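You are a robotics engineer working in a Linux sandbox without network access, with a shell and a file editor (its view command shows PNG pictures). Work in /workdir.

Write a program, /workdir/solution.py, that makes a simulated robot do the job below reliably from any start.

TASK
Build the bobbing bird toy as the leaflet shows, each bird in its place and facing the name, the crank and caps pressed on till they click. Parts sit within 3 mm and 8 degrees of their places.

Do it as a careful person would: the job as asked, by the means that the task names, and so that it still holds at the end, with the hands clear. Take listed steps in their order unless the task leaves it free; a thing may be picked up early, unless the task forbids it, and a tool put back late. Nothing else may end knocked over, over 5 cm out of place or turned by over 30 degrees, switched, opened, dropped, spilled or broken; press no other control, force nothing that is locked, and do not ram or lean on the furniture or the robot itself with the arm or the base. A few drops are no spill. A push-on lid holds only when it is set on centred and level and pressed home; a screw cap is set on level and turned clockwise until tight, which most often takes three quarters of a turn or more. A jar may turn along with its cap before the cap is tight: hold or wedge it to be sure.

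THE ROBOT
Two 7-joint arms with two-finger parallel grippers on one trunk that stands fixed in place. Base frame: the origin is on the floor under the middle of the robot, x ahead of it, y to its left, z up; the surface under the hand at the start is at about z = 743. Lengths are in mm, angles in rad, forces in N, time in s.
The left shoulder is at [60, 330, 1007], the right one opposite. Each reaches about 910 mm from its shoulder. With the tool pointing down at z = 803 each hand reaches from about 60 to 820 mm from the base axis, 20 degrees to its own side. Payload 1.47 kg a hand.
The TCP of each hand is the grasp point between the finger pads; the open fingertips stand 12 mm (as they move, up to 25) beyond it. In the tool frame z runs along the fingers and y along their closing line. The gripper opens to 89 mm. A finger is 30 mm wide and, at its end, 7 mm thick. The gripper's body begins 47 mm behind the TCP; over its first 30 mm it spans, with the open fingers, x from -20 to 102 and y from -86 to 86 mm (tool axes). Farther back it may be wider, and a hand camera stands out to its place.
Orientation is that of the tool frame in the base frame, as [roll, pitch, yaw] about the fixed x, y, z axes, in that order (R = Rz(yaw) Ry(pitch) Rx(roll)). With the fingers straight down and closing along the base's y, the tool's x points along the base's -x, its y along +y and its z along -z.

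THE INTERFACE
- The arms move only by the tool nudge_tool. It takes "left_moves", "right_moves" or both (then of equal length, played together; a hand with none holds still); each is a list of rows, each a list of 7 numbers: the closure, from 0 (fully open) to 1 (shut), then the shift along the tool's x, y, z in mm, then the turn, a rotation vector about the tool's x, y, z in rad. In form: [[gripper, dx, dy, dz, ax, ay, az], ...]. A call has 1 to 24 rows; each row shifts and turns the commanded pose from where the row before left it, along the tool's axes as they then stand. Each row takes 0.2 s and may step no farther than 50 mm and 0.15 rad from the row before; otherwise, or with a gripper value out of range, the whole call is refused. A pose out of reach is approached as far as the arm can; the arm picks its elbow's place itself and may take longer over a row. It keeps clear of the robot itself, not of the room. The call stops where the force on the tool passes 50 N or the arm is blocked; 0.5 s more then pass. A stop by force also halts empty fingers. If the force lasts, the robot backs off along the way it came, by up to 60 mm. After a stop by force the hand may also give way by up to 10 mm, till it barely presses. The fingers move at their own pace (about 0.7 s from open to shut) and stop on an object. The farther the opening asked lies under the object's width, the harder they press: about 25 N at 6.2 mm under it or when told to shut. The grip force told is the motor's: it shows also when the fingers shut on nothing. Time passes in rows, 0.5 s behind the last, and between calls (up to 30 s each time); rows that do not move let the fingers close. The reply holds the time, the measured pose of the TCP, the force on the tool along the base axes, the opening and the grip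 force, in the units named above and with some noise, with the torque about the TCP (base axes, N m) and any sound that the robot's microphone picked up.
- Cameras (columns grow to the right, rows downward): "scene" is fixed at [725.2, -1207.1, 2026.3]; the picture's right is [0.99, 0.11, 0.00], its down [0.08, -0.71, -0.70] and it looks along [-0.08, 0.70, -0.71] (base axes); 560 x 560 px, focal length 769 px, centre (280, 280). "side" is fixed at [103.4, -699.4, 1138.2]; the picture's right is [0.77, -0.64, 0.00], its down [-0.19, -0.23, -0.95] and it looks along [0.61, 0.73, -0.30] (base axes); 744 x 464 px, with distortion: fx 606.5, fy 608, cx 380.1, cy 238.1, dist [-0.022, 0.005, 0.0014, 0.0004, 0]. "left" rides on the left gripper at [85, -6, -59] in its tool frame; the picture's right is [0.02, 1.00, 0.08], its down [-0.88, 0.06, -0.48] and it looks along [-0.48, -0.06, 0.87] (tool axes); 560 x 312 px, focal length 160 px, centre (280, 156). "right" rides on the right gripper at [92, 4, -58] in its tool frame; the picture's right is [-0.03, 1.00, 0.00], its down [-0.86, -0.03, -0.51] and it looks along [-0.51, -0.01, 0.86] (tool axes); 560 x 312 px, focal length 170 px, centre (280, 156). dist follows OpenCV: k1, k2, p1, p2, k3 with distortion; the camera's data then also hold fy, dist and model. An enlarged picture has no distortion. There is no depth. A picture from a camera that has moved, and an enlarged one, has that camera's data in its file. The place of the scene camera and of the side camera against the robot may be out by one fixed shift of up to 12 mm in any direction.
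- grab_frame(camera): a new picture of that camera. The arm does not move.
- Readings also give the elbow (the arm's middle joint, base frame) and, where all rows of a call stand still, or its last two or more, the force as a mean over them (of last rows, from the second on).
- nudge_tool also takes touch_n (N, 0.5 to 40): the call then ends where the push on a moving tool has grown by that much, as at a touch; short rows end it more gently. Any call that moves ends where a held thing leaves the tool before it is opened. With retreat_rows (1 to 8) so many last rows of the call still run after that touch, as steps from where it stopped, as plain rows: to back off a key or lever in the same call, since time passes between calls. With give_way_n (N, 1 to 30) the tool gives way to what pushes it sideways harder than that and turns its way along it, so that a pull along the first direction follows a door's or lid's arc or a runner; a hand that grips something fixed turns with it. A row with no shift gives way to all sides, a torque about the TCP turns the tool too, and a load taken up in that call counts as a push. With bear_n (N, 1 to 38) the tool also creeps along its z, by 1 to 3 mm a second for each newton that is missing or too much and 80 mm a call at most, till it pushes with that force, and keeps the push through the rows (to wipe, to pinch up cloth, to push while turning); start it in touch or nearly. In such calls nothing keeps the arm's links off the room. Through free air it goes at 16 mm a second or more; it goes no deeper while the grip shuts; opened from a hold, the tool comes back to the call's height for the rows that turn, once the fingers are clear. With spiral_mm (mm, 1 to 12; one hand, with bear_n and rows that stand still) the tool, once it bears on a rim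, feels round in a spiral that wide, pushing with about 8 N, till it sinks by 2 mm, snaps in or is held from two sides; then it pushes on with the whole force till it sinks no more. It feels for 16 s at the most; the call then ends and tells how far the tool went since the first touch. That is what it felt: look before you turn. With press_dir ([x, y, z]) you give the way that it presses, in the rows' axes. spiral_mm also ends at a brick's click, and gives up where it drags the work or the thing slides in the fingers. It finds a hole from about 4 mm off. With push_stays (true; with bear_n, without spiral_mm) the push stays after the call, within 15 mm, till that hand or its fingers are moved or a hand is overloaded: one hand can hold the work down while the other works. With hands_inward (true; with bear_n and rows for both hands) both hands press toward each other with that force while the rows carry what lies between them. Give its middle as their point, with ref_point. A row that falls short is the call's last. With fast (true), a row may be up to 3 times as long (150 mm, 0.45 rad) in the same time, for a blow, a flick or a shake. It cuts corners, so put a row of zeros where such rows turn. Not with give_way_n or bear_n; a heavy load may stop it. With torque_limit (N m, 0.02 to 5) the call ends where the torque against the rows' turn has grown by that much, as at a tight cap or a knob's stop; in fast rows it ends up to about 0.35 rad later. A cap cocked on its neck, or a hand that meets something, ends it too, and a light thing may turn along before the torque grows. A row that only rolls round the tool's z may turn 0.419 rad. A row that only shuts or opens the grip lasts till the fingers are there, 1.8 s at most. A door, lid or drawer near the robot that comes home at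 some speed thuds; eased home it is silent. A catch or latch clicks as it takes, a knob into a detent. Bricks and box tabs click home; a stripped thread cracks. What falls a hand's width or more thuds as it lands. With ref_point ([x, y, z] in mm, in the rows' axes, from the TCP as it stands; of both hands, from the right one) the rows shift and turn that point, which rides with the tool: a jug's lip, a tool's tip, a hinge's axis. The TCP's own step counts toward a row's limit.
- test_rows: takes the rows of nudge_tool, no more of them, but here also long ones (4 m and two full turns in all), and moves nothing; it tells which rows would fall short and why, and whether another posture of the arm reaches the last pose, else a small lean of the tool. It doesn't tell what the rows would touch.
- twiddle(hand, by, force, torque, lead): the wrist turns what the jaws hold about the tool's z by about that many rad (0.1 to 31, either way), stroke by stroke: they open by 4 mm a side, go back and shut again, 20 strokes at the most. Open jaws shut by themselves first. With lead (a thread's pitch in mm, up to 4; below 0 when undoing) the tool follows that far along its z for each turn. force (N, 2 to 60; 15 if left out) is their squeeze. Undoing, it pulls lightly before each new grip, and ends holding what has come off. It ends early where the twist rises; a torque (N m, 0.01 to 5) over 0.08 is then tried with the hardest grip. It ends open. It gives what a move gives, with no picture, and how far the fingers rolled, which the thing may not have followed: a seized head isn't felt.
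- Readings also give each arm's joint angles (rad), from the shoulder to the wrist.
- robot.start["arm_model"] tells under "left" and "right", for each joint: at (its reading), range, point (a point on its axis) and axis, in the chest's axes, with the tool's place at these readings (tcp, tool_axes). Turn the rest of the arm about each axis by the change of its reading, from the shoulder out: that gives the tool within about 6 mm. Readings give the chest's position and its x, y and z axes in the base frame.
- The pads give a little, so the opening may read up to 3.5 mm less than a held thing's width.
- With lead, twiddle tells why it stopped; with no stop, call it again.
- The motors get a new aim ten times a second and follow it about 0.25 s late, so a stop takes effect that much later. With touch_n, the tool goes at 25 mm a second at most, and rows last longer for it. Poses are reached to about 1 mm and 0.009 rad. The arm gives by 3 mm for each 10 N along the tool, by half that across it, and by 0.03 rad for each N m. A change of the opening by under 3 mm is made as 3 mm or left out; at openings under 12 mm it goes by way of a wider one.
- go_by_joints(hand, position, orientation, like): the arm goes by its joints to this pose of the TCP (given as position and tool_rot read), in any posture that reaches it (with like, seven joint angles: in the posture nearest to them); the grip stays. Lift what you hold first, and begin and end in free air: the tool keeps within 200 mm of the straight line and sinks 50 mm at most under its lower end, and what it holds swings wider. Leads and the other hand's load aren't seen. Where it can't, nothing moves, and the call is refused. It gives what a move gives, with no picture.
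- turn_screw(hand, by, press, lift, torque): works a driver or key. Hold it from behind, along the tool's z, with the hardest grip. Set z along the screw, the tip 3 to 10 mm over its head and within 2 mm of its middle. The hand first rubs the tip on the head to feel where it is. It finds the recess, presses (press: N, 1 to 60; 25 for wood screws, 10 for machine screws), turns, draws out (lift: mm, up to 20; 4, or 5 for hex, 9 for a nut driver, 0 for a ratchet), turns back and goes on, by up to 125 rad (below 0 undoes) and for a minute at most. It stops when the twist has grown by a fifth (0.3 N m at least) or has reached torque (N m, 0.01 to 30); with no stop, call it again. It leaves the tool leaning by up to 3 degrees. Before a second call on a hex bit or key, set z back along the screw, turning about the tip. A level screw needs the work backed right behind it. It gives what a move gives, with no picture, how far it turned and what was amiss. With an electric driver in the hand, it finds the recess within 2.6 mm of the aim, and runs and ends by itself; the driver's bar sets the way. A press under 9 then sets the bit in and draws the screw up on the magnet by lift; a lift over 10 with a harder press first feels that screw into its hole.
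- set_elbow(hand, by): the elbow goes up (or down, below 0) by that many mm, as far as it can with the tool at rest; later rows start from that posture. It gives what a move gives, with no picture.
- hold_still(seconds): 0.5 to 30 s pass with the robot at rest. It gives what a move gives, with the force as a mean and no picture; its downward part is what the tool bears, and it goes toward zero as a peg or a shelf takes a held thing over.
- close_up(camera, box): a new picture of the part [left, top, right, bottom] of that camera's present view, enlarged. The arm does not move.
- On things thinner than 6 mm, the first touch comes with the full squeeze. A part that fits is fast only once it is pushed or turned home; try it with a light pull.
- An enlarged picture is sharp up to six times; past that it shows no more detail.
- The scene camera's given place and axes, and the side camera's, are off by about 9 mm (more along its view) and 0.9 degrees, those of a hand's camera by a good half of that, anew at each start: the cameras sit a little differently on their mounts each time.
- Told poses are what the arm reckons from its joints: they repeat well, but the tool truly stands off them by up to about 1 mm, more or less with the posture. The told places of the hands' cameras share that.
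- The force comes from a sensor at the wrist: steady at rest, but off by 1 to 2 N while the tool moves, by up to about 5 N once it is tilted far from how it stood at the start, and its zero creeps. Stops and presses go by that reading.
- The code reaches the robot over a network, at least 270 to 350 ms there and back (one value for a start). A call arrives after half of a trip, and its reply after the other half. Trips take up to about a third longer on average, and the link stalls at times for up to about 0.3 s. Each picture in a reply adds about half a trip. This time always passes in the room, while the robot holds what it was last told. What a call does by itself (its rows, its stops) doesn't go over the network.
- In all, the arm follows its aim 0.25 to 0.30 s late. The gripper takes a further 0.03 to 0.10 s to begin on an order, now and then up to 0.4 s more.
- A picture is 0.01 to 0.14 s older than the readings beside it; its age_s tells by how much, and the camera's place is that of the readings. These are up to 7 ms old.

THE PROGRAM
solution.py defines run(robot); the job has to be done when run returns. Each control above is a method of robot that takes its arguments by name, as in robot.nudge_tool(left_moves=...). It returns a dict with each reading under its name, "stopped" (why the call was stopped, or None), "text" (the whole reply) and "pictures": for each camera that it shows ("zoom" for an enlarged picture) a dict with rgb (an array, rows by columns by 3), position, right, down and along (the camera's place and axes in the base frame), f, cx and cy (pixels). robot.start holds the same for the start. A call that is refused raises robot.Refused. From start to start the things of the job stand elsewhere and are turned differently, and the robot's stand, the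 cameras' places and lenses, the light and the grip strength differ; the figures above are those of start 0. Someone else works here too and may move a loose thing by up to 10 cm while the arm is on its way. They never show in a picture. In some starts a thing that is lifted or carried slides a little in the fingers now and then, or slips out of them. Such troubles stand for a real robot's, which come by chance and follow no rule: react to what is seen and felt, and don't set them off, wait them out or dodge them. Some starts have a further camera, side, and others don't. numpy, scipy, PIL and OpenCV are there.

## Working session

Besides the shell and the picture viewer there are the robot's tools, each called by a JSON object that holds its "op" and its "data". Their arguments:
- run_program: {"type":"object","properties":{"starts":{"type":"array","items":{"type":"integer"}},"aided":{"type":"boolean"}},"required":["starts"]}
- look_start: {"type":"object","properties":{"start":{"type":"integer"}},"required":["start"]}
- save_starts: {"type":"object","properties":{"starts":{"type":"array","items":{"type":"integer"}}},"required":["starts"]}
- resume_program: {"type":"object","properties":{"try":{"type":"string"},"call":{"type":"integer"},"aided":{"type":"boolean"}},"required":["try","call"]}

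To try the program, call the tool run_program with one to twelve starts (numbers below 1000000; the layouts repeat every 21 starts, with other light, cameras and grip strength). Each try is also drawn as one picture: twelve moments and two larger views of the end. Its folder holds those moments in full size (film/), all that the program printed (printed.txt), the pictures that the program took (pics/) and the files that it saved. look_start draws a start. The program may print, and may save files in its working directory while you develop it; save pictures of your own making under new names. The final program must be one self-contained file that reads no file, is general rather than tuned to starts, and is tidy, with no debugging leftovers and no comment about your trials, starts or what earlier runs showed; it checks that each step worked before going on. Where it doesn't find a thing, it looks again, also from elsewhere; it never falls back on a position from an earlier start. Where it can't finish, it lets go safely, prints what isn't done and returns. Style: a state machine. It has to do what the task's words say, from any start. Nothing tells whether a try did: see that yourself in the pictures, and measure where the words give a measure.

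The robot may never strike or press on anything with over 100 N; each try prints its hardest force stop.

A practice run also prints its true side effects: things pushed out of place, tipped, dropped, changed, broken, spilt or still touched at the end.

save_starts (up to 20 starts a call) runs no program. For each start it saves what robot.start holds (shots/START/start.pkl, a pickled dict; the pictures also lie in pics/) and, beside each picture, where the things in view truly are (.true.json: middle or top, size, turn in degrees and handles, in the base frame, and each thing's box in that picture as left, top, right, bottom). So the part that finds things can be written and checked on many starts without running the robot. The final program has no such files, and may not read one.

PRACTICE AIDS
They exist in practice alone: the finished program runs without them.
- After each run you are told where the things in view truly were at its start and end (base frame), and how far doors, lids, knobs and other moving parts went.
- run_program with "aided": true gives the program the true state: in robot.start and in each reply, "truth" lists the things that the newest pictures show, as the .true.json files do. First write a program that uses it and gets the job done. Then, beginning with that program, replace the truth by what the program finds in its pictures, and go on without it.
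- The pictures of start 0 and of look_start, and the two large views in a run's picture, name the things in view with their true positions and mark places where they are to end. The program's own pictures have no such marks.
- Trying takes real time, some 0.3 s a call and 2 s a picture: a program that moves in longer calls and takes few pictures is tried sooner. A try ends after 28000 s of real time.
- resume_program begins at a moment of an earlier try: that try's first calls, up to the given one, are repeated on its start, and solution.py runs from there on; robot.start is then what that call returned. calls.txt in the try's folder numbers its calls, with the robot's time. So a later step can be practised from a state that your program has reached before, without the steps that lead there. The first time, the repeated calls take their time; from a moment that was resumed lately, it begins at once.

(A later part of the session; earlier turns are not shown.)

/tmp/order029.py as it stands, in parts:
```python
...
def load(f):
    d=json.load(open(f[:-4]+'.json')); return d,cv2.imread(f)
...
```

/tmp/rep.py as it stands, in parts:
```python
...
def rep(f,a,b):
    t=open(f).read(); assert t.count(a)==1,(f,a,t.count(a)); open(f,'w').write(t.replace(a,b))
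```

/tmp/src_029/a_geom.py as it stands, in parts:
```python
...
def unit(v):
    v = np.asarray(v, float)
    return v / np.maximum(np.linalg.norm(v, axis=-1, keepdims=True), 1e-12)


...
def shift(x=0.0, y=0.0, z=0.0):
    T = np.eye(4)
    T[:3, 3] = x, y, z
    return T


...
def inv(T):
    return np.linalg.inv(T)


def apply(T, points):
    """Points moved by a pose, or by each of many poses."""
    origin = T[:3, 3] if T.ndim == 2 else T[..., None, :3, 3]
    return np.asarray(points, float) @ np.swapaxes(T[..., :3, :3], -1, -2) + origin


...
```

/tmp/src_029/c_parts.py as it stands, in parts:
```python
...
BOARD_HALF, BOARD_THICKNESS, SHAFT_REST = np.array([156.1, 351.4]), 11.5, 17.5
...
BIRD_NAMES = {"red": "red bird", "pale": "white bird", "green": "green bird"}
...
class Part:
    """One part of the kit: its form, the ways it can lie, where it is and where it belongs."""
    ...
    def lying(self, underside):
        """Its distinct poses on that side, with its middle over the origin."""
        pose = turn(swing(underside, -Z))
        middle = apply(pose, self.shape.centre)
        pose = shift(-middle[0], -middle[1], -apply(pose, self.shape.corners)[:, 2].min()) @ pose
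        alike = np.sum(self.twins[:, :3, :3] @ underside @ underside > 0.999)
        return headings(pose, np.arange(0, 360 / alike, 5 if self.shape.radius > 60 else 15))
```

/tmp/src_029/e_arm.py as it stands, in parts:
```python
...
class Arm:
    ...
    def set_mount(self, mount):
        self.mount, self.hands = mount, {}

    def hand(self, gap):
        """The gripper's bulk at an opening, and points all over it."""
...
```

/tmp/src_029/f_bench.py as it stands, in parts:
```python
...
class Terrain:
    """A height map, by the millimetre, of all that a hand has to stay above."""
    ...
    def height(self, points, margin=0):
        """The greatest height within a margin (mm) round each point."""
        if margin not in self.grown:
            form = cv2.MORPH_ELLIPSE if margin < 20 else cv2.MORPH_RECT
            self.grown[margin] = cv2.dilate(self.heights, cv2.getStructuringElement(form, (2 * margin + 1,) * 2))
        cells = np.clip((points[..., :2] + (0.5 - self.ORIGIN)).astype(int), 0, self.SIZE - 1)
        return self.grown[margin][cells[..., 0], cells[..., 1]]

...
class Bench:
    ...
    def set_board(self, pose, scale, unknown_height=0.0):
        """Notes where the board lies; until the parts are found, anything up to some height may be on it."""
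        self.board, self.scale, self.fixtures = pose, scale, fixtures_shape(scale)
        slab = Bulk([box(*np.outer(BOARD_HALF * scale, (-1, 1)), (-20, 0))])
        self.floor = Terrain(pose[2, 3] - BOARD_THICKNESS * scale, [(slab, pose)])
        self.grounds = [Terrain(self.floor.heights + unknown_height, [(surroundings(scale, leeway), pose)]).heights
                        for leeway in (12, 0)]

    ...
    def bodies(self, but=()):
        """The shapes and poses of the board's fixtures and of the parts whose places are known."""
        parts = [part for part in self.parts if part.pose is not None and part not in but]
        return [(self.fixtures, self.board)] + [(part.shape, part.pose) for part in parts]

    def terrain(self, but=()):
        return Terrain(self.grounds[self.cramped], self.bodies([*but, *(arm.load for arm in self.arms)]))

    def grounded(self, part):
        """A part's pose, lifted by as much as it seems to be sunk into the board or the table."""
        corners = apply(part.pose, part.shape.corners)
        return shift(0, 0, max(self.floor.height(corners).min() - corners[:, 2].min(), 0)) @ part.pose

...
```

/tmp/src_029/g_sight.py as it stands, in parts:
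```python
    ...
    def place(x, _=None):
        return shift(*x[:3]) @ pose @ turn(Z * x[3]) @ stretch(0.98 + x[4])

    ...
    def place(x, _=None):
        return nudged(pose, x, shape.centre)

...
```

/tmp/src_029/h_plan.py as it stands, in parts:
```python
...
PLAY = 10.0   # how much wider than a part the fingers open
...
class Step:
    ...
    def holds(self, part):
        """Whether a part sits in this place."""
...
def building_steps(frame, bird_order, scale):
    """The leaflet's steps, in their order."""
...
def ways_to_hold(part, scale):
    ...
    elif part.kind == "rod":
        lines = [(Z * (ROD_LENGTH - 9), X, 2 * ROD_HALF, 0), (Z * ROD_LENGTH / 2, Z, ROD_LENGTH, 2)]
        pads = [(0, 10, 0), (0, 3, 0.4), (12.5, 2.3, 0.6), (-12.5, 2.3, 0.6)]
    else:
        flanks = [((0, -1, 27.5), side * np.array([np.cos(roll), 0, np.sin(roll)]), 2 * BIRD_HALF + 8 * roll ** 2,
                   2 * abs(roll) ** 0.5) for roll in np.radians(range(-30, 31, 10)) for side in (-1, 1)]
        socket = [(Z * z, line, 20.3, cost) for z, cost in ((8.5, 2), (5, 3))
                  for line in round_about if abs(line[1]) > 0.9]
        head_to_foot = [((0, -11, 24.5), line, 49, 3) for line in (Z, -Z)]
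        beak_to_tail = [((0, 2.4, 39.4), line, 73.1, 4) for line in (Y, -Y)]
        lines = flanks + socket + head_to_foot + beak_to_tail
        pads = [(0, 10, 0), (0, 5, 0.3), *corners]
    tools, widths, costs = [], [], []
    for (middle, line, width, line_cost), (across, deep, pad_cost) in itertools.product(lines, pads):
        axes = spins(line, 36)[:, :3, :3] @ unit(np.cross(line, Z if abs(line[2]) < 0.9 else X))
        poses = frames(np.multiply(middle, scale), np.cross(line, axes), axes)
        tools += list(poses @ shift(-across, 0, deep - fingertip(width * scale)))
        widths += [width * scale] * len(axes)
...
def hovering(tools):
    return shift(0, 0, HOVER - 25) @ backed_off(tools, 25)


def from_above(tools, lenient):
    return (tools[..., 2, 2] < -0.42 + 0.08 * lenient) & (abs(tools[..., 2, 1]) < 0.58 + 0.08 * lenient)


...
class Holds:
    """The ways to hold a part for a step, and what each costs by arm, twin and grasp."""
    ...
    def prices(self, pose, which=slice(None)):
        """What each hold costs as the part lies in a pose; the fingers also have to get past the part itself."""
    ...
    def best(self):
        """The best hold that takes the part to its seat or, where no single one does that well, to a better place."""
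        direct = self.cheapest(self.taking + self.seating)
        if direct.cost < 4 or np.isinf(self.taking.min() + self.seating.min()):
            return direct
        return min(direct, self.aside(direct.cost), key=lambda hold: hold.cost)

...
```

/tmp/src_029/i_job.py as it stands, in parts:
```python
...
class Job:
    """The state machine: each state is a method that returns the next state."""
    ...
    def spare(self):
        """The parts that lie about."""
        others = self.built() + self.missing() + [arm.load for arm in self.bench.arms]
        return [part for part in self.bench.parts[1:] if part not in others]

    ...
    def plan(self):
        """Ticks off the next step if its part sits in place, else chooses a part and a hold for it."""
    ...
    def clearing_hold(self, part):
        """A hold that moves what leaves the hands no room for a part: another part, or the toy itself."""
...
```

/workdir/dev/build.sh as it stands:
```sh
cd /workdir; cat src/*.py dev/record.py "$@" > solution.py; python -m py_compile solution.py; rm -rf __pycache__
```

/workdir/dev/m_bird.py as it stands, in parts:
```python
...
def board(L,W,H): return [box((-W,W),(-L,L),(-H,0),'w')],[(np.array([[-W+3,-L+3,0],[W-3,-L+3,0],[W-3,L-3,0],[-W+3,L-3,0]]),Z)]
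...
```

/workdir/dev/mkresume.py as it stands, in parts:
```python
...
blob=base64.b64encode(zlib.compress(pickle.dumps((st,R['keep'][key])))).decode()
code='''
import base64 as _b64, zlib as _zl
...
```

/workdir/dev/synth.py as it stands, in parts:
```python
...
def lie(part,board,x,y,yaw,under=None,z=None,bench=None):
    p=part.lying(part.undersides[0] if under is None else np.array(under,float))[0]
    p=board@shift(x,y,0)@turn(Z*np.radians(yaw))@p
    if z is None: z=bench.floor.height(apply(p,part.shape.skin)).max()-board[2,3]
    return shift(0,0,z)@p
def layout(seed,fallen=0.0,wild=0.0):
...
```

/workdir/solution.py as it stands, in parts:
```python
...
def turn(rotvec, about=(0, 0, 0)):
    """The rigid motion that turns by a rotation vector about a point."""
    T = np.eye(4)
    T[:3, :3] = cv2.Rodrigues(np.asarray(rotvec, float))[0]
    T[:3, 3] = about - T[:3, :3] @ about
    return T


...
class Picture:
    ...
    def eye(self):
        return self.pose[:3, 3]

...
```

```bash
cd /workdir && cat > /tmp/j202.py <<'EOF'
import sys; sys.dont_write_bytecode=True
exec(open('/workdir/dev/env.py').read())
cv2.setNumThreads(1)
def job202():
    K=pickle.load(open('/tmp/j202.pkl','rb')); st=pickle.load(open('/workdir/shots/202/start.pkl','rb'))
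    job=Job(type('Rb',(),{'start':st,'Refused':KeyError})); b=job.bench; scale=K['scale']; b.set_board(K['board'],scale)
    job.frame=Part('frame',scale)
    b.parts=[job.frame,Part('deck',scale),Part('camshaft',scale)]+[Part('bird',scale,p) for p in BIRD_NAMES]+[Part(k,scale) for k in("crank","rod","rod","rod","cap","cap")]
    for p,q in zip(b.parts,K['poses']): p.pose=q
    for a,m,t in zip(b.arms,K['mounts'],K['tints']): a.set_mount(m); a.mat_tint=t
    job.steps=building_steps(job.frame,['red','pale','green'],scale)
    for s in job.steps[:-2]: s.part=next(p for p in b.parts if s.holds(p))
    return job
EOF
cat > /tmp/t15.py <<'EOF'
exec(open('/tmp/j202.py').read())
job=job202(); b=job.bench; white=b.parts[4]; step=job.steps[-2]
white.pose=b.grounded(white)
for cr in (False,True):
    b.cramped=cr; H=Holds(b,white,step); print(cr,H.taking.min(),H.seating.min(),len(H.grasps),np.unique(H.widths.round(),return_counts=True))
    tools=white.pose@H.grasps; up=from_above(tools,cr)
    for w in np.unique(H.widths[up].round()):
        k=np.flatnonzero(up&(H.widths.round()==w)); arm=b.arms[1]
        strain=np.maximum(arm.strain(tools[k],H.terrain),arm.strain(hovering(tools[k])))
        wide=arm.hand(w+PLAY)[1]
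        room=H.terrain.room(apply(tools[k],wide),0)
        roomf=b.floor.room(apply(tools[k],wide),0)
        ok=strain<1.15
        print(w,len(k),ok.sum(),np.sort(room[ok])[::-1][:4],np.sort(roomf[ok])[::-1][:4])
EOF
time python /tmp/t15.py; cat src/e_arm.py | sed -n 1,140p; cat dev/synth.py
```

```text
False inf 0.17453292534521003 1786 (array([20., 22., 23., 24., 48., 71.]), array([392, 610, 172,  46, 278, 288]))
20.0 122 48 [-0.61 -0.61 -1.26 -1.26] [ 0.18  0.18 -0.61 -0.61]
48.0 104 40 [-2.45 -2.45 -2.45 -2.45] [-2.45 -2.45 -2.45 -2.45]
71.0 104 40 [-1.17 -1.17 -1.17 -1.17] [-1.17 -1.17 -1.17 -1.17]
True inf 0.17453292534521003 1786 (array([20., 22., 23., 24., 48., 71.]), array([392, 610, 172,  46, 278, 288]))
20.0 132 48 [ 0.18  0.18 -0.61 -0.61] [ 0.18  0.18 -0.61 -0.61]
48.0 118 40 [-2.45 -2.45 -2.45 -2.45] [-2.45 -2.45 -2.45 -2.45]
71.0 120 40 [-1.17 -1.17 -1.17 -1.17] [-1.17 -1.17 -1.17 -1.17]

# --------------------------------------------------------------------------- arms

UPPER_ARM, UPPER_BEND, FOREARM, FOREARM_BEND = 297.7, 0.1773, 351.2, 0.2225
WRIST_OFFSET, WRIST_RADIUS, TOOL_LENGTH, WIDEST_GAP = 76.0, 65, 247.0, 88.9
JOINT_GIVE = np.array([0.3, 0.7, 1.7, 1.3, 0.3, 0.6, 3.0]) / 1e6  # rad for each N mm


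def solve_joints(shoulder, tool):
    """For tool poses: the joint angles (elbow up, signs of the right arm), the strain and points in the wrist.

    The strain is 0 well inside the arm's range and above 1 where the pose should not be asked for.
    """
    axis, x_axis = tool[..., :3, 2], tool[..., :3, 0]
    flange = tool[..., :3, 3] - TOOL_LENGTH * axis - shoulder
    hinge = unit(np.cross(Z, flange))
    for _ in range(8):
        out = unit(np.cross(axis, hinge))
        wrist = flange - WRIST_OFFSET * out
        span = np.clip(norm(wrist), 100, UPPER_ARM + FOREARM - 0.1)
        slope = angle_between(Z, wrist)
        lean = slope - np.arccos((UPPER_ARM ** 2 + span ** 2 - FOREARM ** 2) / (2 * UPPER_ARM * span)) - UPPER_BEND
        dip = slope + np.arccos((FOREARM ** 2 + span ** 2 - UPPER_ARM ** 2) / (2 * FOREARM * span)) + FOREARM_BEND
        ahead = unit(wrist * [1, 1, 0])
        side = np.cross(Z, ahead)
        forearm = np.sin(dip)[..., None] * ahead + np.cos(dip)[..., None] * Z
        hinge, last_hinge = unit(np.cross(forearm, axis)), hinge
    swivel = np.arctan2(dot(np.cross(side, hinge), forearm), dot(side, hinge))
    nod = angle_between(forearm, axis)
    roll = np.arctan2(dot(np.cross(out, x_axis), axis), dot(out, x_axis))
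    joints = np.stack([np.arctan2(ahead[..., 1], ahead[..., 0]), lean, 0 * lean, dip - lean, swivel, nod, roll], -1)
    strain = np.max([0 * lean, (norm(wrist) - 590) / 48, (300 - norm(wrist[..., :2])) / 100, (0.6 - nod) / 0.35,
                     (abs(swivel) - 1.1) / 0.35, (abs(roll) - 2.7) / 0.32, norm(hinge - last_hinge) / 0.01], axis=0)
    return joints, strain, shoulder + np.stack([flange, wrist, wrist - 100 * forearm], -2)


def arm_places(shoulder, joints):
    """The tool's pose at some joint angles, and balls (middle, radius) that enclose the arm."""
    upper = shift(*shoulder) @ turn(Z * joints[0]) @ turn(Y * joints[1]) @ turn(Z * joints[2]) @ shift(52.5, 0, 293)
    fore = upper @ turn(Y * joints[3]) @ shift(-77.5, 0, 342.5) @ turn(Z * joints[4])
    tool = fore @ turn(Y * joints[5]) @ shift(-WRIST_OFFSET, 0, TOOL_LENGTH) @ turn(Z * (joints[6] + np.pi))
    balls = [(*upper[:3, 3], 100), (*fore[:3, 3], 75)]
    balls += [(*apply(fore, (0, 0, -back)), 70) for back in (70, 140, 210, 280)]
    balls += [(*apply(tool, (0, 0, -back)), 55) for back in (120, 165, 210, 255)]
    balls += [(*apply(tool, middle), 45) for middle in ((0, 0, -5), (0, 50, -60), (0, -50, -60), (85, 0, -75))]
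    return tool, np.array(balls)


def fingertip(gap):
    """How far the fingertips stand beyond the TCP at an opening."""
    return np.sqrt(55.0 ** 2 - (gap / 2 - 9) ** 2) - 29.9


def hand_bulk(gap, mount):
    """The gripper at an opening, with its camera, in the tool's axes."""
    tip, half, solids = fingertip(gap), gap / 2, []
    for side in (-1, 1):
        for width, ys, zs in ((16, (0, 7), (-42, 0)), (13, (5, 12), (-42, -11)), (16, (1, 20), (-56, -38))):
            solids.append(box((-width, width), side * (half + np.array(ys)), tip + np.array(zs)))
        links = [(half + 4, tip - 46), (half + 20, tip - 42), (half + 34, tip - 56), (64 + half / 2, -50 - half / 4),
                 (64 + half / 2, -64 - half / 4), (50, -100), (15, -80)]
        solids.append(Solid([(x, side * y, z) for x in (-16, 16) for y, z in links]))
    solids.append(Solid([(a * x, b * y, z) for a in (-1, 1) for b in (-1, 1)
                         for x, y, z in ((20, 55, -36), (38, 52, -125), (38, 40, -150))]))
    solids += [box((-64, -30), (-22, 22), (-140, -78)), lathe([(55, -150), (55, -200)], None, sides=8)]
    camera = box((-15, 15), (-15, 15), (-28, 4)).moved(mount)
    root = box((25, 40), (-8, 8), (-135, -112))
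    solids += [camera, Solid(np.vstack([root.corners, (camera.corners + 2 * camera.centre) / 3]))]
    return Bulk(solids)


def straight_way(start, goal, count):
    """Evenly spaced poses that lead from one pose to another."""
    change = inv(start) @ goal
    return [start @ shift(*change[:3, 3] * share) @ turn(rotvec(change) * share)
            for share in np.arange(1, count + 1) / count]


def play(ways, **options):
    """One call that takes one hand, or both, through poses: a row for each."""
    moves = {}
    for arm, way in ways.items():
        changes = inv(np.array([arm.aim, *way[:-1]])) @ way
        rows = np.c_[np.full(len(way), arm.closure), changes[:, :3, 3], rotvec(changes)]
        moves[arm.side + "_moves"] = rows.tolist()
    reply = next(iter(ways)).robot.nudge_tool(**moves, **options)
    for arm, way in ways.items():
        arm.note(reply)
        if arm.stopped:
            passed = [pose for pair in zip([arm.aim, *way], way) for pose in straight_way(*pair, 30)]
            arm.aim = min(passed, key=lambda pose: np.sum(((pose - arm.pose) * [50, 50, 50, 1]) ** 2))
        else:
            arm.aim = way[-1]
        if norm(arm.force) < 4 and norm((arm.aim - arm.pose)[:3, 3]) > 6:
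            LOG("AIM LOST", (arm.aim - arm.pose)[:3, 3])
            arm.aim = arm.pose


class Trouble(Exception):
    """A step did not go as it should."""


class Arm:
    """One arm, with its gripper and its camera. pose is where the tool is, aim where it is told to be."""

    def __init__(self, robot, side):
        start = robot.start
        self.robot, self.side, self.sign = robot, side, 1 if side == "left" else -1
        self.mirror = np.array([-self.sign, 1] * 3 + [-self.sign])
        self.shoulder = np.add(start["chest position"], start["arm_model"][side]["point"][0])
        self.lens = Picture(start["pictures"][side], camera_pose(start["pictures"][side]))
        self.closure, self.load, self.mat_tint, self.clicks = 0.0, None, 0.0, 0
        self.mishaps = []  # tool poses at which something went wrong
        self.note(start)
        self.aim = self.pose
        self.told_mount = inv(self.pose) @ self.lens.pose
        self.set_mount(self.told_mount)

    def set_mount(self, mount):
        self.mount, self.hands = mount, {}

    def hand(self, gap):
        """The gripper's bulk at an opening, and points all over it."""
        gap = int(np.clip(round(gap), 0, WIDEST_GAP))
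        if gap not in self.hands:
            bulk = hand_bulk(gap, self.mount)
            points = [solid.corners for solid in bulk.solids]
            for solid in bulk.solids:
                skin, normals = solid.skin_samples(5.5)
                points += [np.array(solid.edge_samples(8))[:, :3], solid.skin_samples(20)[0],
                           skin[(skin[:, 2] > -85) & (normals[:, 2] > -0.2)]]
            points = np.vstack(points)
            self.hands[gap] = bulk, points[bulk.distance(points) > -0.5]
        return self.hands[gap]

    def outer_points(self):
        """Points all over the gripper as it is now and over what it holds, in the tool's axes."""
        held = [apply(self.load.in_hand, self.load.shape.skin)] if self.load else []
        return np.vstack([self.hand(self.gap)[1], *held])

exec(open('/workdir/dev/env.py').read())
class Rb: start=pickle.load(open('/workdir/shots/0/start.pkl','rb')); Refused=KeyError
def LOG(*a): pass
def lie(part,board,x,y,yaw,under=None,z=None,bench=None):
    p=part.lying(part.undersides[0] if under is None else np.array(under,float))[0]
    p=board@shift(x,y,0)@turn(Z*np.radians(yaw))@p
    if z is None: z=bench.floor.height(apply(p,part.shape.skin)).max()-board[2,3]
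    return shift(0,0,z)@p
def layout(seed,fallen=0.0,wild=0.0):
    g=np.random.default_rng(seed); U=g.uniform; job=Job(Rb); job.seed=seed; b=job.bench; k=U(.945,1.02)
    yaw=U(-7,11); B=shift(U(604,690),U(-85,60)+max(yaw,0)*9,U(742,762))@turn(Z*np.radians(yaw)); b.set_board(B,k)
    job.frame=Part('frame',k); b.parts=[job.frame]+[Part(n,k) for n in('deck','camshaft')]+[Part('bird',k,p) for p in BIRD_NAMES]+[Part(n,k) for n in('crank','rod','rod','rod','cap','cap')]
    fr,deck,shaft,b1,b2,b3,crank,r1,r2,r3,c1,c2=b.parts
    def put(part,f):
        for _ in range(200):
            p=lie(part,B,*f(),bench=b); sk=apply(p,part.shape.skin)
            if Terrain(0,b.bodies()).height(sk,4).max()==0: part.pose=p; return
        raise SystemExit('no room')
    shaft.pose=B@shift(88.2*k,0.5*k,23.5*k)@turn(Z*np.pi*(g.random()>.75))@frames(0.,X,-Y)@turn(Z*(U(0,6.28)*(seed%10==9)))
    crank.pose=lie(crank,B,-68*k,-206*k,0,z=0)
    for r,y in zip((r1,r2,r3),(193,241,289)): r.pose=lie(r,B,73.2*k,y*k,0,z=0)
    flip=g.random()<.25
    put(fr,lambda:(U(-67,2),U(-45,110) if flip else U(-35,26),(90 if flip else -90)+np.clip(g.normal(0,13),-28,28)))
    put(deck,lambda:(U(-200,-98),U(20,255),U(0,360)))
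    def under(p): return p.undersides[g.integers(1,len(p.undersides))] if g.random()<fallen else None
    for p in(b1,b2,b3): put(p,lambda:(U(-57,149),U(-368,-139),U(0,360),under(p)))
    r=(r1,r2,r3)[g.integers(3)]; y=apply(inv(B),r.pose[:3,3])[1]; r.pose=None; put(r,lambda:(U(42,50),y+U(-15,15),U(0,360)))
    put(c1,lambda:(U(-50,100),U(-10,365),U(0,360),X if g.random()<.1 else under(c1)))
    put(c2,lambda:(U(100,156)*k,U(30,330),U(0,360),under(c2)))
    for p in (shaft,crank,r1,deck,b1,c1):
        if g.random()<wild:
            p.pose=None; put(p,lambda:(U(-150,130),U(-330,330),U(0,360),under(p)))
    job.steps=building_steps(fr,list(g.permutation(list(BIRD_NAMES))),k)
    return job
def snap(job,p):
    h=job.bench.terrain().heights-job.bench.board[2,3]; im=cv2.applyColorMap(np.uint8(np.clip((h+15)*1.8,0,255)),cv2.COLORMAP_TURBO)
    c=apply(p.pose,p.shape.centre)[:2]-Terrain.ORIGIN; cv2.circle(im,(int(c[1]),int(c[0])),int(p.shape.radius+6),(255,255,255),2)
    cv2.imwrite(f'/tmp/x/fail{job.seed}.png',im[250:900,300:1400][::-1,::-1])
def simulate(job):
    b=job.bench; o=''; ok=True
    while True:
        t=time.time()
        try: st=job.plan()
        except Trouble as e:
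            if job.count('troubles')<1: o+='!'; continue
            st=State.FINISH
        if st==State.INSPECT: return ok,o
        s=job.step
        if st==State.FINISH:
            p=[p for p in job.spare() if p.name==s.name][0]; H=Holds(b,p,s); ok=False
            o+=f' FAIL({s.name} at {apply(p.pose,p.shape.centre)[:2].round()} b{apply(inv(b.board)@p.pose,p.shape.centre)[:2].round()} up{p.pose[2,:3].round(1)} take {H.taking.min():.1f} seat {H.seating.min():.1f})'; snap(job,p); s.part=p; p.pose=s.seat; continue
        h=job.hold; dt=time.time()-t
        if h.set_down is None: s.part=h.part; h.part.pose=s.seat; o+=f' {s.name[:3]}'
        elif h.part is job.frame: o+=f' SLIDE{(h.set_down-job.frame.pose)[:2,3].round()}{57.3*rotvec(h.set_down@inv(job.frame.pose))[2]:.0f}'; job.shift_part(job.frame,h.set_down)
        else:
            p=h.part; p.pose=h.set_down; o+=f' *{p.name[:3]}'
            if p.kind=='deck' and .3<abs(p.pose[2,2])<.9: p.pose=turn(swing(p.pose[:3,2]*np.sign(p.pose[2,2]),Z),apply(p.pose,p.shape.centre))@p.pose; o+='/'
            dz=apply(p.pose,p.shape.corners)[:,2].min()-b.board[2,3]
            if p.kind!='camshaft' and abs(dz)>1: p.pose=shift(0,0,-dz)@p.pose; o+='v'
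        if os.environ.get('V'): print(h.part.name,h.arm.side,round(h.cost,1),h.tool[:3,2],h.part.pose[:3,3],h.part.pose[2,:3])
        if b.cramped: o+='~'
        if dt>15: o+=f'({dt:.0f}s)'
if __name__=='__main__':
    a,c=map(int,sys.argv[1:3]); fallen,wild=map(float,sys.argv[3:5])
    for s in map(int,sys.argv[5:]) if sys.argv[5:] else range(a,c):
        t=time.time(); job=layout(s,fallen,wild); B=job.bench.board[:2,3].round(); ok,o=simulate(job); print(s,B,'ok' if ok else 'BAD',' '.join(o.split()),'%.0fs'%(time.time()-t),flush=True)
real	0m2.821s
user	0m2.939s
sys	0m0.060s
```

```bash
cd /workdir && nproc && cat > dev/drops.py <<'EOF'
"""Planner study: one part lies where it may land after a slip near its first place. usage: drops.py KIND lo hi"""
import sys; sys.dont_write_bytecode=True
src=open('/workdir/dev/synth.py').read(); exec(src[:src.index("if __name__")])
cv2.setNumThreads(1)
def dropped(seed,kind):
    job=layout(seed); b=job.bench; g=np.random.default_rng(seed+1000); B=b.board
    steps=[s for s in job.steps if kind in s.name]; step=steps[g.integers(len(steps))]
    for s in job.steps[:job.steps.index(step)]:
        ps=[p for p in job.spare() if p.name==s.name]; s.part=ps[g.integers(len(ps))]; s.part.pose=s.seat
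    ps=[p for p in job.spare() if p.name==step.name]; p=ps[g.integers(len(ps))]
    c=apply(inv(B)@p.pose,p.shape.centre); p.pose=None; half=BOARD_HALF*b.scale
    for _ in range(500):
        xy=c[:2]+g.normal(0,45,2); q=lie(p,B,*xy,g.uniform(0,360),p.undersides[g.integers(1,len(p.undersides))],z=0); where='board'
        if (abs(xy)>half).any():
            where='table'; out=B[:3,:3]@np.r_[np.sign(xy)*(abs(xy)>half),0]; q=shift(0,0,-BOARD_THICKNESS*b.scale)@q
            while b.floor.room(apply(q,p.shape.skin),0)<-.5: q=shift(*out)@q; where='edge'
        sk=apply(q,p.shape.skin)
        if Terrain(0,b.bodies()).height(sk,0).max()==0 and Terrain(b.grounds[1],[]).room(sk,0)>-1: p.pose=q; return job,p,step,where
if __name__=='__main__':
  for s in range(int(sys.argv[2]),int(sys.argv[3])):
    job,p,step,where=dropped(s,sys.argv[1]); b=job.bench; t=time.time(); how='FAIL'
    for b.cramped in (False,True):
        job.step=step; H=Holds(b,p,step)
        if np.isfinite(H.best().cost): how='ok'; break
        if job.clearing_hold(p): how='clear'; break
    print(s,sys.argv[1],how,'~'*b.cramped,where,'b',apply(inv(b.board)@p.pose,p.shape.centre)[:2].round(),'w',apply(p.pose,p.shape.centre)[:2].round(),'up',p.pose[2,:3].round(1),'take %.1f'%H.taking.min(),'%.0fs'%(time.time()-t),flush=True)
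EOF
mkdir -p /tmp/dr; export OMP_NUM_THREADS=1 OPENBLAS_NUM_THREADS=1; for k in bird cap rod; do timeout 540 python dev/drops.py $k 0 100 > /tmp/dr/$k.txt 2>&1 & done; wait; for k in bird cap rod; do echo $k $(wc -l < /tmp/dr/$k.txt); grep -v " ok " /tmp/dr/$k.txt; done
```

```text
2
bird 51
44 bird clear  table b [  33. -358.] w [ 657. -304.] up [1. 0. 0.] take inf 25s
cap 38
0 cap FAIL ~ edge b [164. 144.] w [777.  55.] up [-1.  0.  0.] take inf 4s
9 cap FAIL ~ edge b [168. 241.] w [831. 263.] up [-0.  0. -1.] take inf 4s
10 cap FAIL ~ table b [172. 273.] w [862. 199.] up [-0.  0. -1.] take inf 4s
14 cap FAIL ~ board b [108. 101.] w [774. 140.] up [-1.  0.  0.] take inf 3s
19 cap clear  board b [ 32. 126.] w [638. 141.] up [-0.6  0.  -0.8] take inf 22s
32 cap FAIL ~ table b [166. 345.] w [783. 346.] up [-0.6  0.  -0.8] take inf 5s
35 cap clear  board b [ 43. 247.] w [722. 312.] up [-0.6  0.  -0.8] take inf 16s
rod 100
52 rod clear  board b [ 32. 164.] w [671. 111.] up [-1.  0.  0.] take inf 6s
```

```bash
cd /workdir && cat /tmp/rep.py && cat > /tmp/t16.py <<'EOF'
exec(open('/tmp/j202.py').read())
job=job202(); b=job.bench; p=b.parts[4]; step=job.steps[-2]; B=b.board
p.pose=b.grounded(p); t=time.time()
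try:
    for k in range(4):
        job.plan(); h=job.hold; print('   width',h.width,time.time()-t)
        if h.set_down is None: break
        h.part.pose=h.set_down
except Trouble as e: print(e)
H=Holds(b,p,step)
for name,xy,out in (('right',(40,-340),-Y),('far',(150,-280),X),('near',(-150,-200),-X)):
  for u in (X,-X):
    o=''
    for q in p.lying(u):
        q=B@shift(*xy,-BOARD_THICKNESS*b.scale)@q
        while b.floor.room(apply(q,p.shape.skin),0)<-.5: q=shift(*B[:3,:3]@out)@q
        r='X'
        for b.cramped in (False,True):
            H.terrain=b.terrain([p])
            if np.isfinite(H.prices(q).min()): r='~' if b.cramped else '.'; break
        if Terrain(b.grounds[1],[]).room(apply(q,p.shape.skin),0)<-1: r=r.lower() if r=='X' else r
        o+=r
    print(name,u,o,flush=True)
EOF
export OMP_NUM_THREADS=1 OPENBLAS_NUM_THREADS=1; time python /tmp/t16.py
```

```text
J,H,F,G='src/i_job.py','src/h_plan.py','src/f_bench.py','src/g_sight.py'
def rep(f,a,b):
    t=open(f).read(); assert t.count(a)==1,(f,a,t.count(a)); open(f,'w').write(t.replace(a,b))
no hand can take it from where it lies to its place
right [1. 0. 0.] ~~~..~........~X~~~~~...
right [-1. -0. -0.] .....~~~~XX~.~~~~~......
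far [1. 0. 0.] xxxXX~.~xx~xXXxxxxxxXXxx
far [-1. -0. -0.] XXXxxxxxx~xxxxxxxx..~xx~
near [1. 0. 0.] ........X...............
near [-1. -0. -0.] ...~X...................
real	0m20.637s
user	0m20.411s
sys	0m0.095s
```

```bash
cd /workdir && python - <<'EOF'
exec(open('/tmp/rep.py').read())
rep(H,"""        head_to_foot = [((0, -11, 24.5), line, 49, 3) for line in (Z, -Z)]
""","""        head_to_foot = [((x, -11, 24.5), side * unit((-x, 0, 28)), 49, 3 + abs(x) / 2)
                        for x in (0, -4, 4) for side in (-1, 1)]
""")
EOF
export OMP_NUM_THREADS=1 OPENBLAS_NUM_THREADS=1; time python /tmp/t16.py
```

```text
hold white bird 14.1 False right [  -0.77    0.62    0.14   -0.      0.22   -0.97  709.09 -361.55  770.91] [   0.5     0.87    0.    553.03 -275.32  760.66]
   width 47.89251676323179 4.613097429275513
hold white bird 6.07 False right [  -0.87    0.5     0.     -0.32   -0.56   -0.77  574.66 -242.55  778.59] False
   width 71.4478158243315 9.137054204940796
right [1. 0. 0.] ~~~..~........~~~~......
right [-1. -0. -0.] ..............~~~~......
far [1. 0. 0.] xxxXX~.~xx~xXXxxxxxx~..x
far [-1. -0. -0.] XXXxxxxxx~.xxxxxxx..~xx~
near [1. 0. 0.] ........................
near [-1. -0. -0.] ........................
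real	0m22.671s
user	0m22.572s
sys	0m0.080s
```

```bash
cd /workdir && cat > /tmp/mk202.py <<'EOF'
import base64,zlib,subprocess
exec(open('/tmp/j202.py').read())
job=job202(); b=job.bench; white=b.parts[4]
white.pose=shift(628,-314,b.board[2,3])@turn(Z*1.46)
idx=lambda p:None if p is None else b.parts.index(p)
K=dict(board=b.board,scale=b.scale,parts=[(p.kind,p.paint if p.kind=='bird' else None,p.pose,None) for p in b.parts],
  arms=[(a.mount,a.told_mount,a.mat_tint,1.0 if a.side=='right' else 0.0,None) for a in b.arms],goal=None,steps=[(s.name,idx(s.part),False) for s in job.steps],step=9,hold=(1.0,4,1,np.eye(4),22.,None))
st=pickle.load(open('/workdir/shots/202/start.pkl','rb')); st['pictures']={k:dict(v,rgb=np.zeros_like(np.asarray(v['rgb'],np.uint8))) for k,v in st['pictures'].items() if k in('left','right')}
blob=base64.b64encode(zlib.compress(pickle.dumps((st,K)))).decode(); state='RECOVER'
m=open('/workdir/dev/mkresume.py').read(); exec(m[m.index("code='''"):])
EOF
python /tmp/mk202.py; tail -5 solution.py | cut -c1-200
```

```text
    if K['hold']:
        h = K['hold']; job.hold = Hold(h[0], P(h[1]), b.arms[h[2]], *h[3:]); job.lookout = job.hold.arm.pose
    job.goal = K['goal']
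    return job
def _run(robot): job = _resumed(robot); job.state = State.RECOVER; job.run()
```

{"op": "resume_program", "data": {"try": "029_start202", "call": 277}}

```text
start 202: the program ran to its end; ended at 772 s after 154 calls; force stops 0; side effects: none; picture: runs/031_start202/film.png
truly, at the start (base frame, mm): toy frame middle [642.0, -2.0, 798.0], turned -86.0 degrees; camshaft middle [762.0, -10.0, 773.0], turned 173.0 degrees; guide deck middle [551.0, 274.0, 758.0], turned 5.0 degrees; push rod middle [759.0, 280.0, 778.0], turned 66.0 degrees; whittled bird middle [743.0, -333.0, 774.0], turned -113.0 degrees; push rod middle [775.0, 227.0, 778.0], turned -4.0 degrees; whittled bird middle [627.0, -313.0, 774.0], turned 84.0 degrees; push rod middle [770.0, 180.0, 778.0], turned 175.0 degrees; whittled bird middle [629.0, -148.0, 774.0], turned 89.0 degrees; acorn cap middle [731.0, 296.0, 759.0], turned -41.0 degrees; acorn cap middle [737.0, 146.0, 759.0], turned 160.0 degrees; crank disc middle [586.0, -191.0, 769.0], turned -7.0 degrees
truly, at the end (base frame, mm): toy frame middle [641.0, -3.0, 798.0], turned -87.0 degrees; camshaft middle [641.0, -6.0, 794.0], turned -177.0 degrees; guide deck middle [641.0, -4.0, 827.0], turned -87.0 degrees; push rod middle [639.0, 44.0, 840.0], turned 3.0 degrees; whittled bird middle [643.0, 44.0, 882.0], turned -87.0 degrees; push rod middle [642.0, -4.0, 836.0], turned 3.0 degrees; whittled bird middle [645.0, -3.0, 877.0], turned -86.0 degrees; push rod middle [643.0, -51.0, 836.0], turned -177.0 degrees; whittled bird middle [645.0, -51.0, 877.0], turned -87.0 degrees; acorn cap middle [655.0, 78.0, 845.0], turned -67.0 degrees; acorn cap middle [664.0, -83.0, 845.0],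 turned 98.0 degrees; crank disc middle [646.0, -109.0, 793.0], turned 3.0 degrees; duster middle [543.0, -433.0, 758.0], its own corners [[630.0, -446.0, 739.0], [510.0, -493.0, 739.0], [551.0, -385.0, 739.0], [608.0, -427.0, 776.0]], 18% lying open
The toy is built.
sim 772 s, real 343 s, cpu 37 s, calls 154, peak 244 MB
```

```bash
cd /workdir && ls runs/031_start202; grep -v "^==\|^refit" runs/031_start202/log.txt 2>/dev/null | cut -c1-220 | head -80
```

```text
calls.pkl
calls.txt
film
film.png
log.txt
pics
printed.txt
rec.pkl
s012_001.jpg
s012_002.jpg
s012_003.jpg
s012_004.jpg
s012_005.jpg
s015_006.jpg
s019_007.jpg
s021_008.jpg
s026_009.jpg
s029_010.jpg
s033_011.jpg
s038_012.jpg
s039_013.jpg
s040_014.jpg
s051_015.jpg
s052_016.jpg
s055_017.jpg
s059_018.jpg
s061_019.jpg
s062_020.jpg
s063_021.jpg
s073_022.jpg
s074_023.jpg
s086_024.jpg
s086_025.jpg
s086_026.jpg
s086_027.jpg
s086_028.jpg
s086_029.jpg
s086_030.jpg
s086_031.jpg
s086_032.jpg
s086_033.jpg
s086_034.jpg
s086_035.jpg
s086_036.jpg
s086_037.jpg
s086_038.jpg
s086_039.jpg
s086_040.jpg
s086_041.jpg
s086_042.jpg
s086_043.jpg
s086_044.jpg
s086_045.jpg
s086_046.jpg
s086_047.jpg
s092_048.jpg
s092_049.jpg
s097_050.jpg
s104_051.jpg
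s105_052.jpg
s116_053.jpg
s116_054.jpg
s116_055.jpg
s116_056.jpg
s116_057.jpg
s116_058.jpg
s116_059.jpg
s116_060.jpg
s116_061.jpg
s116_062.jpg
s116_063.jpg
s116_064.jpg
s116_065.jpg
s116_066.jpg
s116_067.jpg
s116_068.jpg
s116_069.jpg
s116_070.jpg
s116_071.jpg
s116_072.jpg
s116_073.jpg
s116_074.jpg
s116_075.jpg
s116_076.jpg
s121_077.jpg
s121_078.jpg
s125_079.jpg
s134_080.jpg
s135_081.jpg
s146_082.jpg
s146_083.jpg
s146_084.jpg
s146_085.jpg
s146_086.jpg
s146_087.jpg
s146_088.jpg
s146_089.jpg
s146_090.jpg
s146_091.jpg
s146_092.jpg
s146_093.jpg
s146_094.jpg
s146_095.jpg
s146_096.jpg
s146_097.jpg
s146_098.jpg
s146_099.jpg
s146_100.jpg
s146_101.jpg
s146_102.jpg
s146_103.jpg
s146_104.jpg
s146_105.jpg
s151_106.jpg
s151_107.jpg
solution.py
[0] == RECOVER
  [1] 491s nudge l [429.8, 321.6, 1049.3] F[0.0, 0.0, 0.3] gap 88.7  
  [2] 493s nudge r [633.2, -314.1, 912.1] F[0.2, -0.1, 0.2] gap 0.0  
  [3] 495s nudge r [633.3, -314.1, 912.1] F[0.2, -0.1, 0.2] gap 88.7  
  [4] 498s go_by r [663.0, -255.4, 1006.9] F[-0.1, 0.0, 0.1] gap 88.7  
  [7] 501s go_by r [552.1, -175.9, 954.2] F[0.3, -0.7, 0.0] gap 88.7  
  [10] 505s go_by r [599.8, -356.7, 1013.0] F[0.1, -0.3, 0.1] gap 88.7  
[12] refit white bird 0.06 [ -0.41  -8.01 -16.18] [-1.93 -7.64 -0.74]
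[12] refit green bird 0.01 [ 0.09 -1.97 -0.92] [ 0.65 -1.17  1.48]
[12] found green bird 0.88 [ 557.48 -255.09  773.5 ] [1. 0. 0.] [-0.  0.  1.]
[12] found white bird 0.78 [ 701.54 -367.71  749.42] [-0.  0.  1.] [ 0.78 -0.63  0.  ]
[12] == PLAN
[12] hold white bird 14.1 False right [  -0.77    0.62    0.14    0.      0.22   -0.97  709.77 -361.57  770.91] [   0.      1.      0.    634.23 -287.67  760.66]
[12] == APPROACH
  [13] 523s nudge r [599.6, -356.3, 1012.7] F[0.0, 0.0, 0.3] gap 58.1  
  [14] 525s go_by r [712.9, -364.3, 840.5] F[0.2, -0.3, 0.4] gap 58.1  
[15] refit white bird 0.95 [-0.83 -0.16 -0.  ] [ 0.   -0.    0.66]
[15] == GRASP
  [16] 530s nudge r [709.0, -361.6, 770.9] F[-0.1, 0.1, 0.5] gap 58.1 {'touch_n': 5} 
[16] grasp [ 0.11  0.09 -0.01]
  [17] 532s nudge r [709.4, -361.7, 770.7] F[-0.1, 0.3, 0.4] gap 47.9  
  [18] 534s nudge r [708.9, -361.2, 840.7] F[0.3, -0.1, -0.2] gap 47.9  
[19] in hand white bird 0.91 0.01 [-0.44  0.24  0.02] [ 0.9  -1.56 -0.7 ] 
[19] == SET_DOWN
  [20] 538s go_by r [626.3, -261.3, 852.2] F[0.1, -0.1, 0.0] gap 47.9  
[21] in hand white bird 0.88 0.01 [-0.55  0.31  0.13] [ 0.81 -1.78 -0.79] 
  [22] 543s nudge r [626.2, -261.0, 781.8] F[0.5, -0.1, 0.5] gap 47.6 {'touch_n': 4} {'stopped': 'stopped in row 19 (right hand): the force on the tool changed by as much as was asked; the', 'stopped in row 19 (right han
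  [23] 544s nudge r [626.1, -260.9, 781.8] F[0.1, -0.1, 0.4] gap 47.6  
  [24] 546s nudge r [626.1, -261.0, 781.8] F[0.2, 0.0, 0.3] gap 58.1  
  [25] 548s nudge r [625.7, -256.7, 851.6] F[0.2, -0.2, 0.4] gap 58.1  
[26] refit white bird 0.96 [-0.01 -0.21  0.  ] [0.   0.   0.07]
[26] == PLAN
[26] hold white bird 6.07 False right [  -1.     -0.      0.      0.     -0.64   -0.77  636.54 -248.69  778.59] False
[26] == APPROACH
  [27] 554s nudge r [625.7, -256.9, 851.3] F[0.2, -0.2, 0.4] gap 81.3  
  [28] 558s go_by r [636.3, -249.0, 848.8] F[0.3, -0.1, 0.4] gap 81.3  
[29] refit white bird 0.98 [-0.61  0.1   0.  ] [ 0.    0.   -0.08]
[29] == GRASP
  [30] 562s nudge r [635.5, -248.5, 778.5] F[-0.1, 0.1, 0.1] gap 81.3 {'touch_n': 5} 
[30] grasp [ 0.13 -0.45 -0.  ]
  [31] 564s nudge r [635.4, -248.3, 778.9] F[0.0, 0.1, 0.2] gap 71.1  
  [32] 566s nudge r [635.2, -248.4, 848.1] F[0.1, -0.1, 0.0] gap 71.1  
[33] in hand white bird 0.98 -0.35 [0.77 0.36 0.59] [-0.18 -0.6  -0.48] 
[33] == CARRY
[33] vantage [ 60. -30.   0.]
  [34] 569s nudge r [634.6, -247.9, 968.9] F[0.0, 0.1, 0.9] gap 71.1  
  [35] 571s go_by r [629.6, -131.7, 907.1] F[0.2, 0.1, 0.3] gap 71.1  
  [36] 573s go_by r [704.7, -50.6, 968.2] F[-0.2, 0.2, -0.2] gap 71.1  
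  [37] 576s nudge r [703.9, -50.4, 924.9] F[-0.2, 0.0, 0.2] gap 71.1 {'touch_n': 10} 
[37] == LINE_UP
[38] in hand white bird 0.98 -0.35 [0.55 0.36 0.66] [-0.62 -0.24 -0.87] 
[39] refit frame 0.85 [-0.28 -0.19 -0.64] [-0.06  0.03  0.38]
[40] refit rod 0.87 [0.48 0.51 0.17] [-0.43  1.07 -0.4 ]
[40] host [1.02 0.72 0.17]
[40] == INSERT
  [41] 581s nudge r [645.0, -19.8, 923.9] F[-0.1, 0.0, -0.2] gap 71.1 {'touch_n': 8} 
  [42] 582s nudge r [644.7, -19.6, 906.9] F[-0.1, 0.0, 0.2] gap 71.1  
[42] settle [ 0.72 -0.31 -0.  ] [ 5.36 -0.07 -0.45]
  [43] 583s nudge r [645.8, -20.9, 906.6] F[0.2, 0.0, -0.1] gap 71.1  
[43] settle [-0.46  0.98 -0.  ] [5.31 1.22 1.08]
  [44] 584s nudge r [644.7, -19.7, 906.6] F[-0.1, 0.1, -0.2] gap 71.1  
[44] settle [ 0.64 -0.22 -0.  ] [5.31 1.22 1.08]
  [45] 586s nudge r [645.7, -19.6, 903.8] F[-0.1, 0.3, 1.1] gap 71.1 {'touch_n': 5} {'stopped': 'stopped in row 5 (right hand): the force on the tool changed by as much as was asked; the ', 'stopped in row 5 (right hand)
[45] short white bird 10.57 [ 0.3   0.55 10.57] MISS 0 1.5 right F [-0.1  0.3  1.1]
  [46] 591s nudge r [644.7, -19.9, 900.4] F[-0.1, 0.4, 0.1] gap 71.1  
  [47] 592s nudge r [645.5, -19.1, 892.8] F[0.0, 0.2, 3.1] gap 71.1 {'touch_n': 5} 
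[47] short white bird -0.43 [ 0.1   1.05 -0.43] MISS 0 2.5 right F [0.  0.2 3.1]
[47] seated white bird 0 [ 0.1   1.05 -0.43]
[47] == RELEASE
  [48] 594s nudge r [645.7, -19.0, 892.8] F[0.1, 0.2, 2.2] gap 71.1  
  [49] 595s nudge r [645.5, -19.1, 892.5] F[-0.1, 0.2, -0.1] gap 81.3  
  [50] 597s nudge r [645.2, -19.1, 962.3] F[-0.3, 0.2, 0.0] gap 81.3  
[51] refit frame 1.0 [ 0.6  -0.02  0.6 ] [ 0.03 -0.04  0.01]
[52] refit white bird 0.93 [ 0.44 -2.66  0.49] [-0.41  0.97  0.48]
[52] check white bird [ 0.76  1.05 -0.31]
[52] == PLAN
[52] == PLAN
[52] hold green bird 0.12 False right [  -1.     -0.     -0.      0.     -0.     -1.    557.49 -258.4   791.51] False
[52] == APPROACH
  [53] 601s nudge r [645.2, -19.1, 962.1] F[-0.1, 0.1, 0.1] gap 32.3  
```

View /workdir/runs/031_start202/film.png

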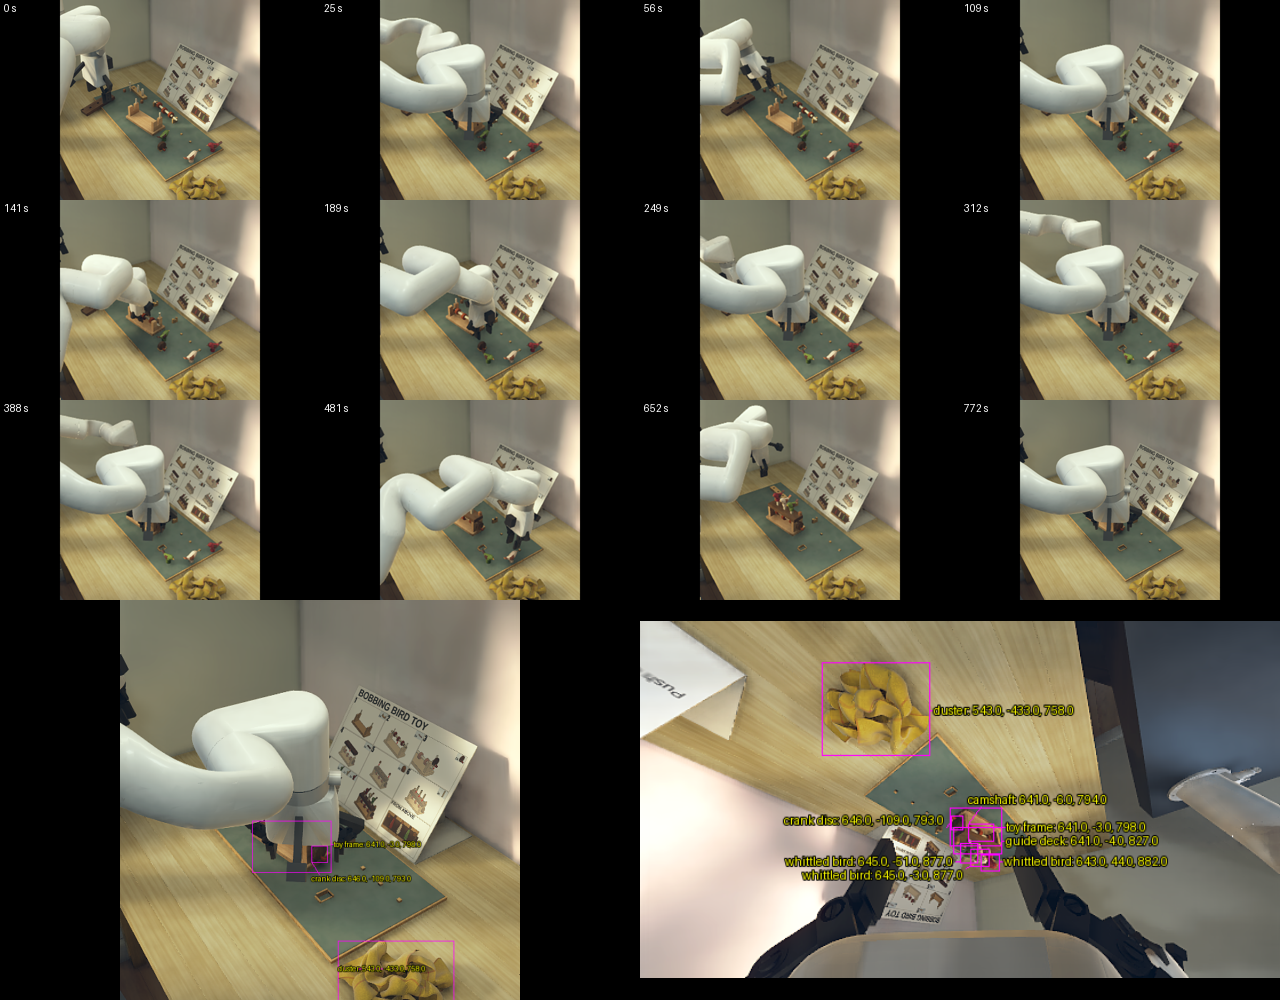

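```bash
cd /workdir && grep "final\|leans\|spin\|askew\|straightened\|TROUBLE" runs/031_start202/log.txt | cut -c1-220; python dev/final.py; diff /tmp/solution_029.py solution.py; export OMP_NUM_THREADS=1 OPENBLAS_NUM_THREADS=1; (timeout 560 python dev/synth.py 0 5 0.9 0 > /tmp/sa.txt &  timeout 560 python dev/synth.py 5 10 0.9 0 > /tmp/sb.txt; wait); cat /tmp/sa.txt /tmp/sb.txt
```

```text
[86] final red bird [0.34 0.13 0.36] [ 0.2  -0.51 -0.02]
[86] final white bird [0.08 0.36 0.71] [ 0.17 -0.54  0.87]
[86] final green bird [-0.01 -0.56  0.97] [1.4  0.31 0.19]
[86] leans ('red bird', 0.7, [0.5, 0.3, 0.3]) ('white bird', 0.6, [0.7, 0.5, 0.6]) ('green bird', 0.9, [-0.2, -0.7, -0.9])
[92] spin 8.1
[92] askew crank 1.01 2.64 right [  -0.99   -0.06   -0.14    0.13    0.18   -0.98  644.91 -118.47  810.33]
[100] straightened crank [-0.1 -0.4  0.4]
[116] final red bird [ 0.1  -1.46  0.99] [ 2.41 -0.41 -0.1 ]
[116] final white bird [-0.16 -0.29  2.07] [ 0.45 -0.55  0.8 ]
[116] final green bird [-0.17 -0.74  1.34] [ 2.04 -0.73  0.18]
[116] leans ('red bird', 2.4, [-2.3, -2.4, -2.5]) ('white bird', 0.2, [-0.2, -0.1, -0.3]) ('green bird', 1.4, [-1.4, -1.4, -1.5])
[121] spin 0.24
[121] askew red bird 0.8 0.26 left [ -0.06   1.    -0.     0.04  -0.    -1.   634.19  44.   899.51]
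[130] straightened red bird [0.3 0.  0.6]
[146] final red bird [0.16 1.01 0.04] [-1.84 -0.47 -0.  ]
[146] final white bird [0.4  1.03 0.92] [-1.8  -0.45  0.82]
[146] final green bird [ 0.02 -0.17  0.53] [ 0.95 -0.37  0.08]
[146] leans ('red bird', 1.9, [1.9, 1.7, 1.8]) ('white bird', 1.9, [2.0, 1.6, 1.9]) ('green bird', 0.6, [-0.5, -0.9, -0.5])
[151] spin 2.92
never read: ['_']
2331 lines
1488c1488,1489
<         head_to_foot = [((0, -11, 24.5), line, 49, 3) for line in (Z, -Z)]
---
>         head_to_foot = [((x, -11, 24.5), side * unit((-x, 0, 28)), 49, 3 + abs(x) / 2)
>                         for x in (0, -4, 4) for side in (-1, 1)]
0 [608. -83.] ok cam cra dec *cap(20s) cap *capv cap rod rod rod *gre gre *whi whi *red red 92s
1 [616. 144.] ok cam cra dec cap *capv cap rod rod rod *whi whi *grev gre *redv red 56s
2 [674. -72.] ok *cam cam *cra cra dec *cap cap *cap *cap cap rod rod rod *grev gre *red red *whi whi 80s
3 [673.  -1.] ok *cam cam *cra cra dec *cap cap *cap cap rod rod rod *whi *whi whi *red red *gre gre 75s
4 [688. -53.] ok *cam cam *cra cra dec cap *cap cap rod rod rod *whiv whi *grev *gre gre red 67s
5 [648.  24.] ok cam *cra cra dec *cap cap *cap *cap cap rod rod rod *red red gre *whi whi 68s
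6 [636. -31.] ok cam *red cra dec *cap cap *capv *cap cap rod rod rod gre *red red *whi whi 65s
7 [671.  30.] ok *cam cam cra dec *cap cap *cap *cap *capv cap rod rod rod *red red *gre gre *whiv~ *whi whi 98s
8 [631. 126.] ok cam cra dec *cap(18s) cap *cap *cap cap rod rod rod *grev gre *whi *whiv whi *red red 84s
9 [656.  28.] ok cam cra dec *cap *cap *capv cap *cap *cap cap rod rod rod *red red *gre gre whi 90s
```

```bash
cd /workdir && cp solution.py /tmp/solution_032.py && rm -rf /tmp/src_032 && cp -r src /tmp/src_032 && df -h /workdir | tail -1
```

```text
/dev/vda        252G  9.6G   72G  12% /
```

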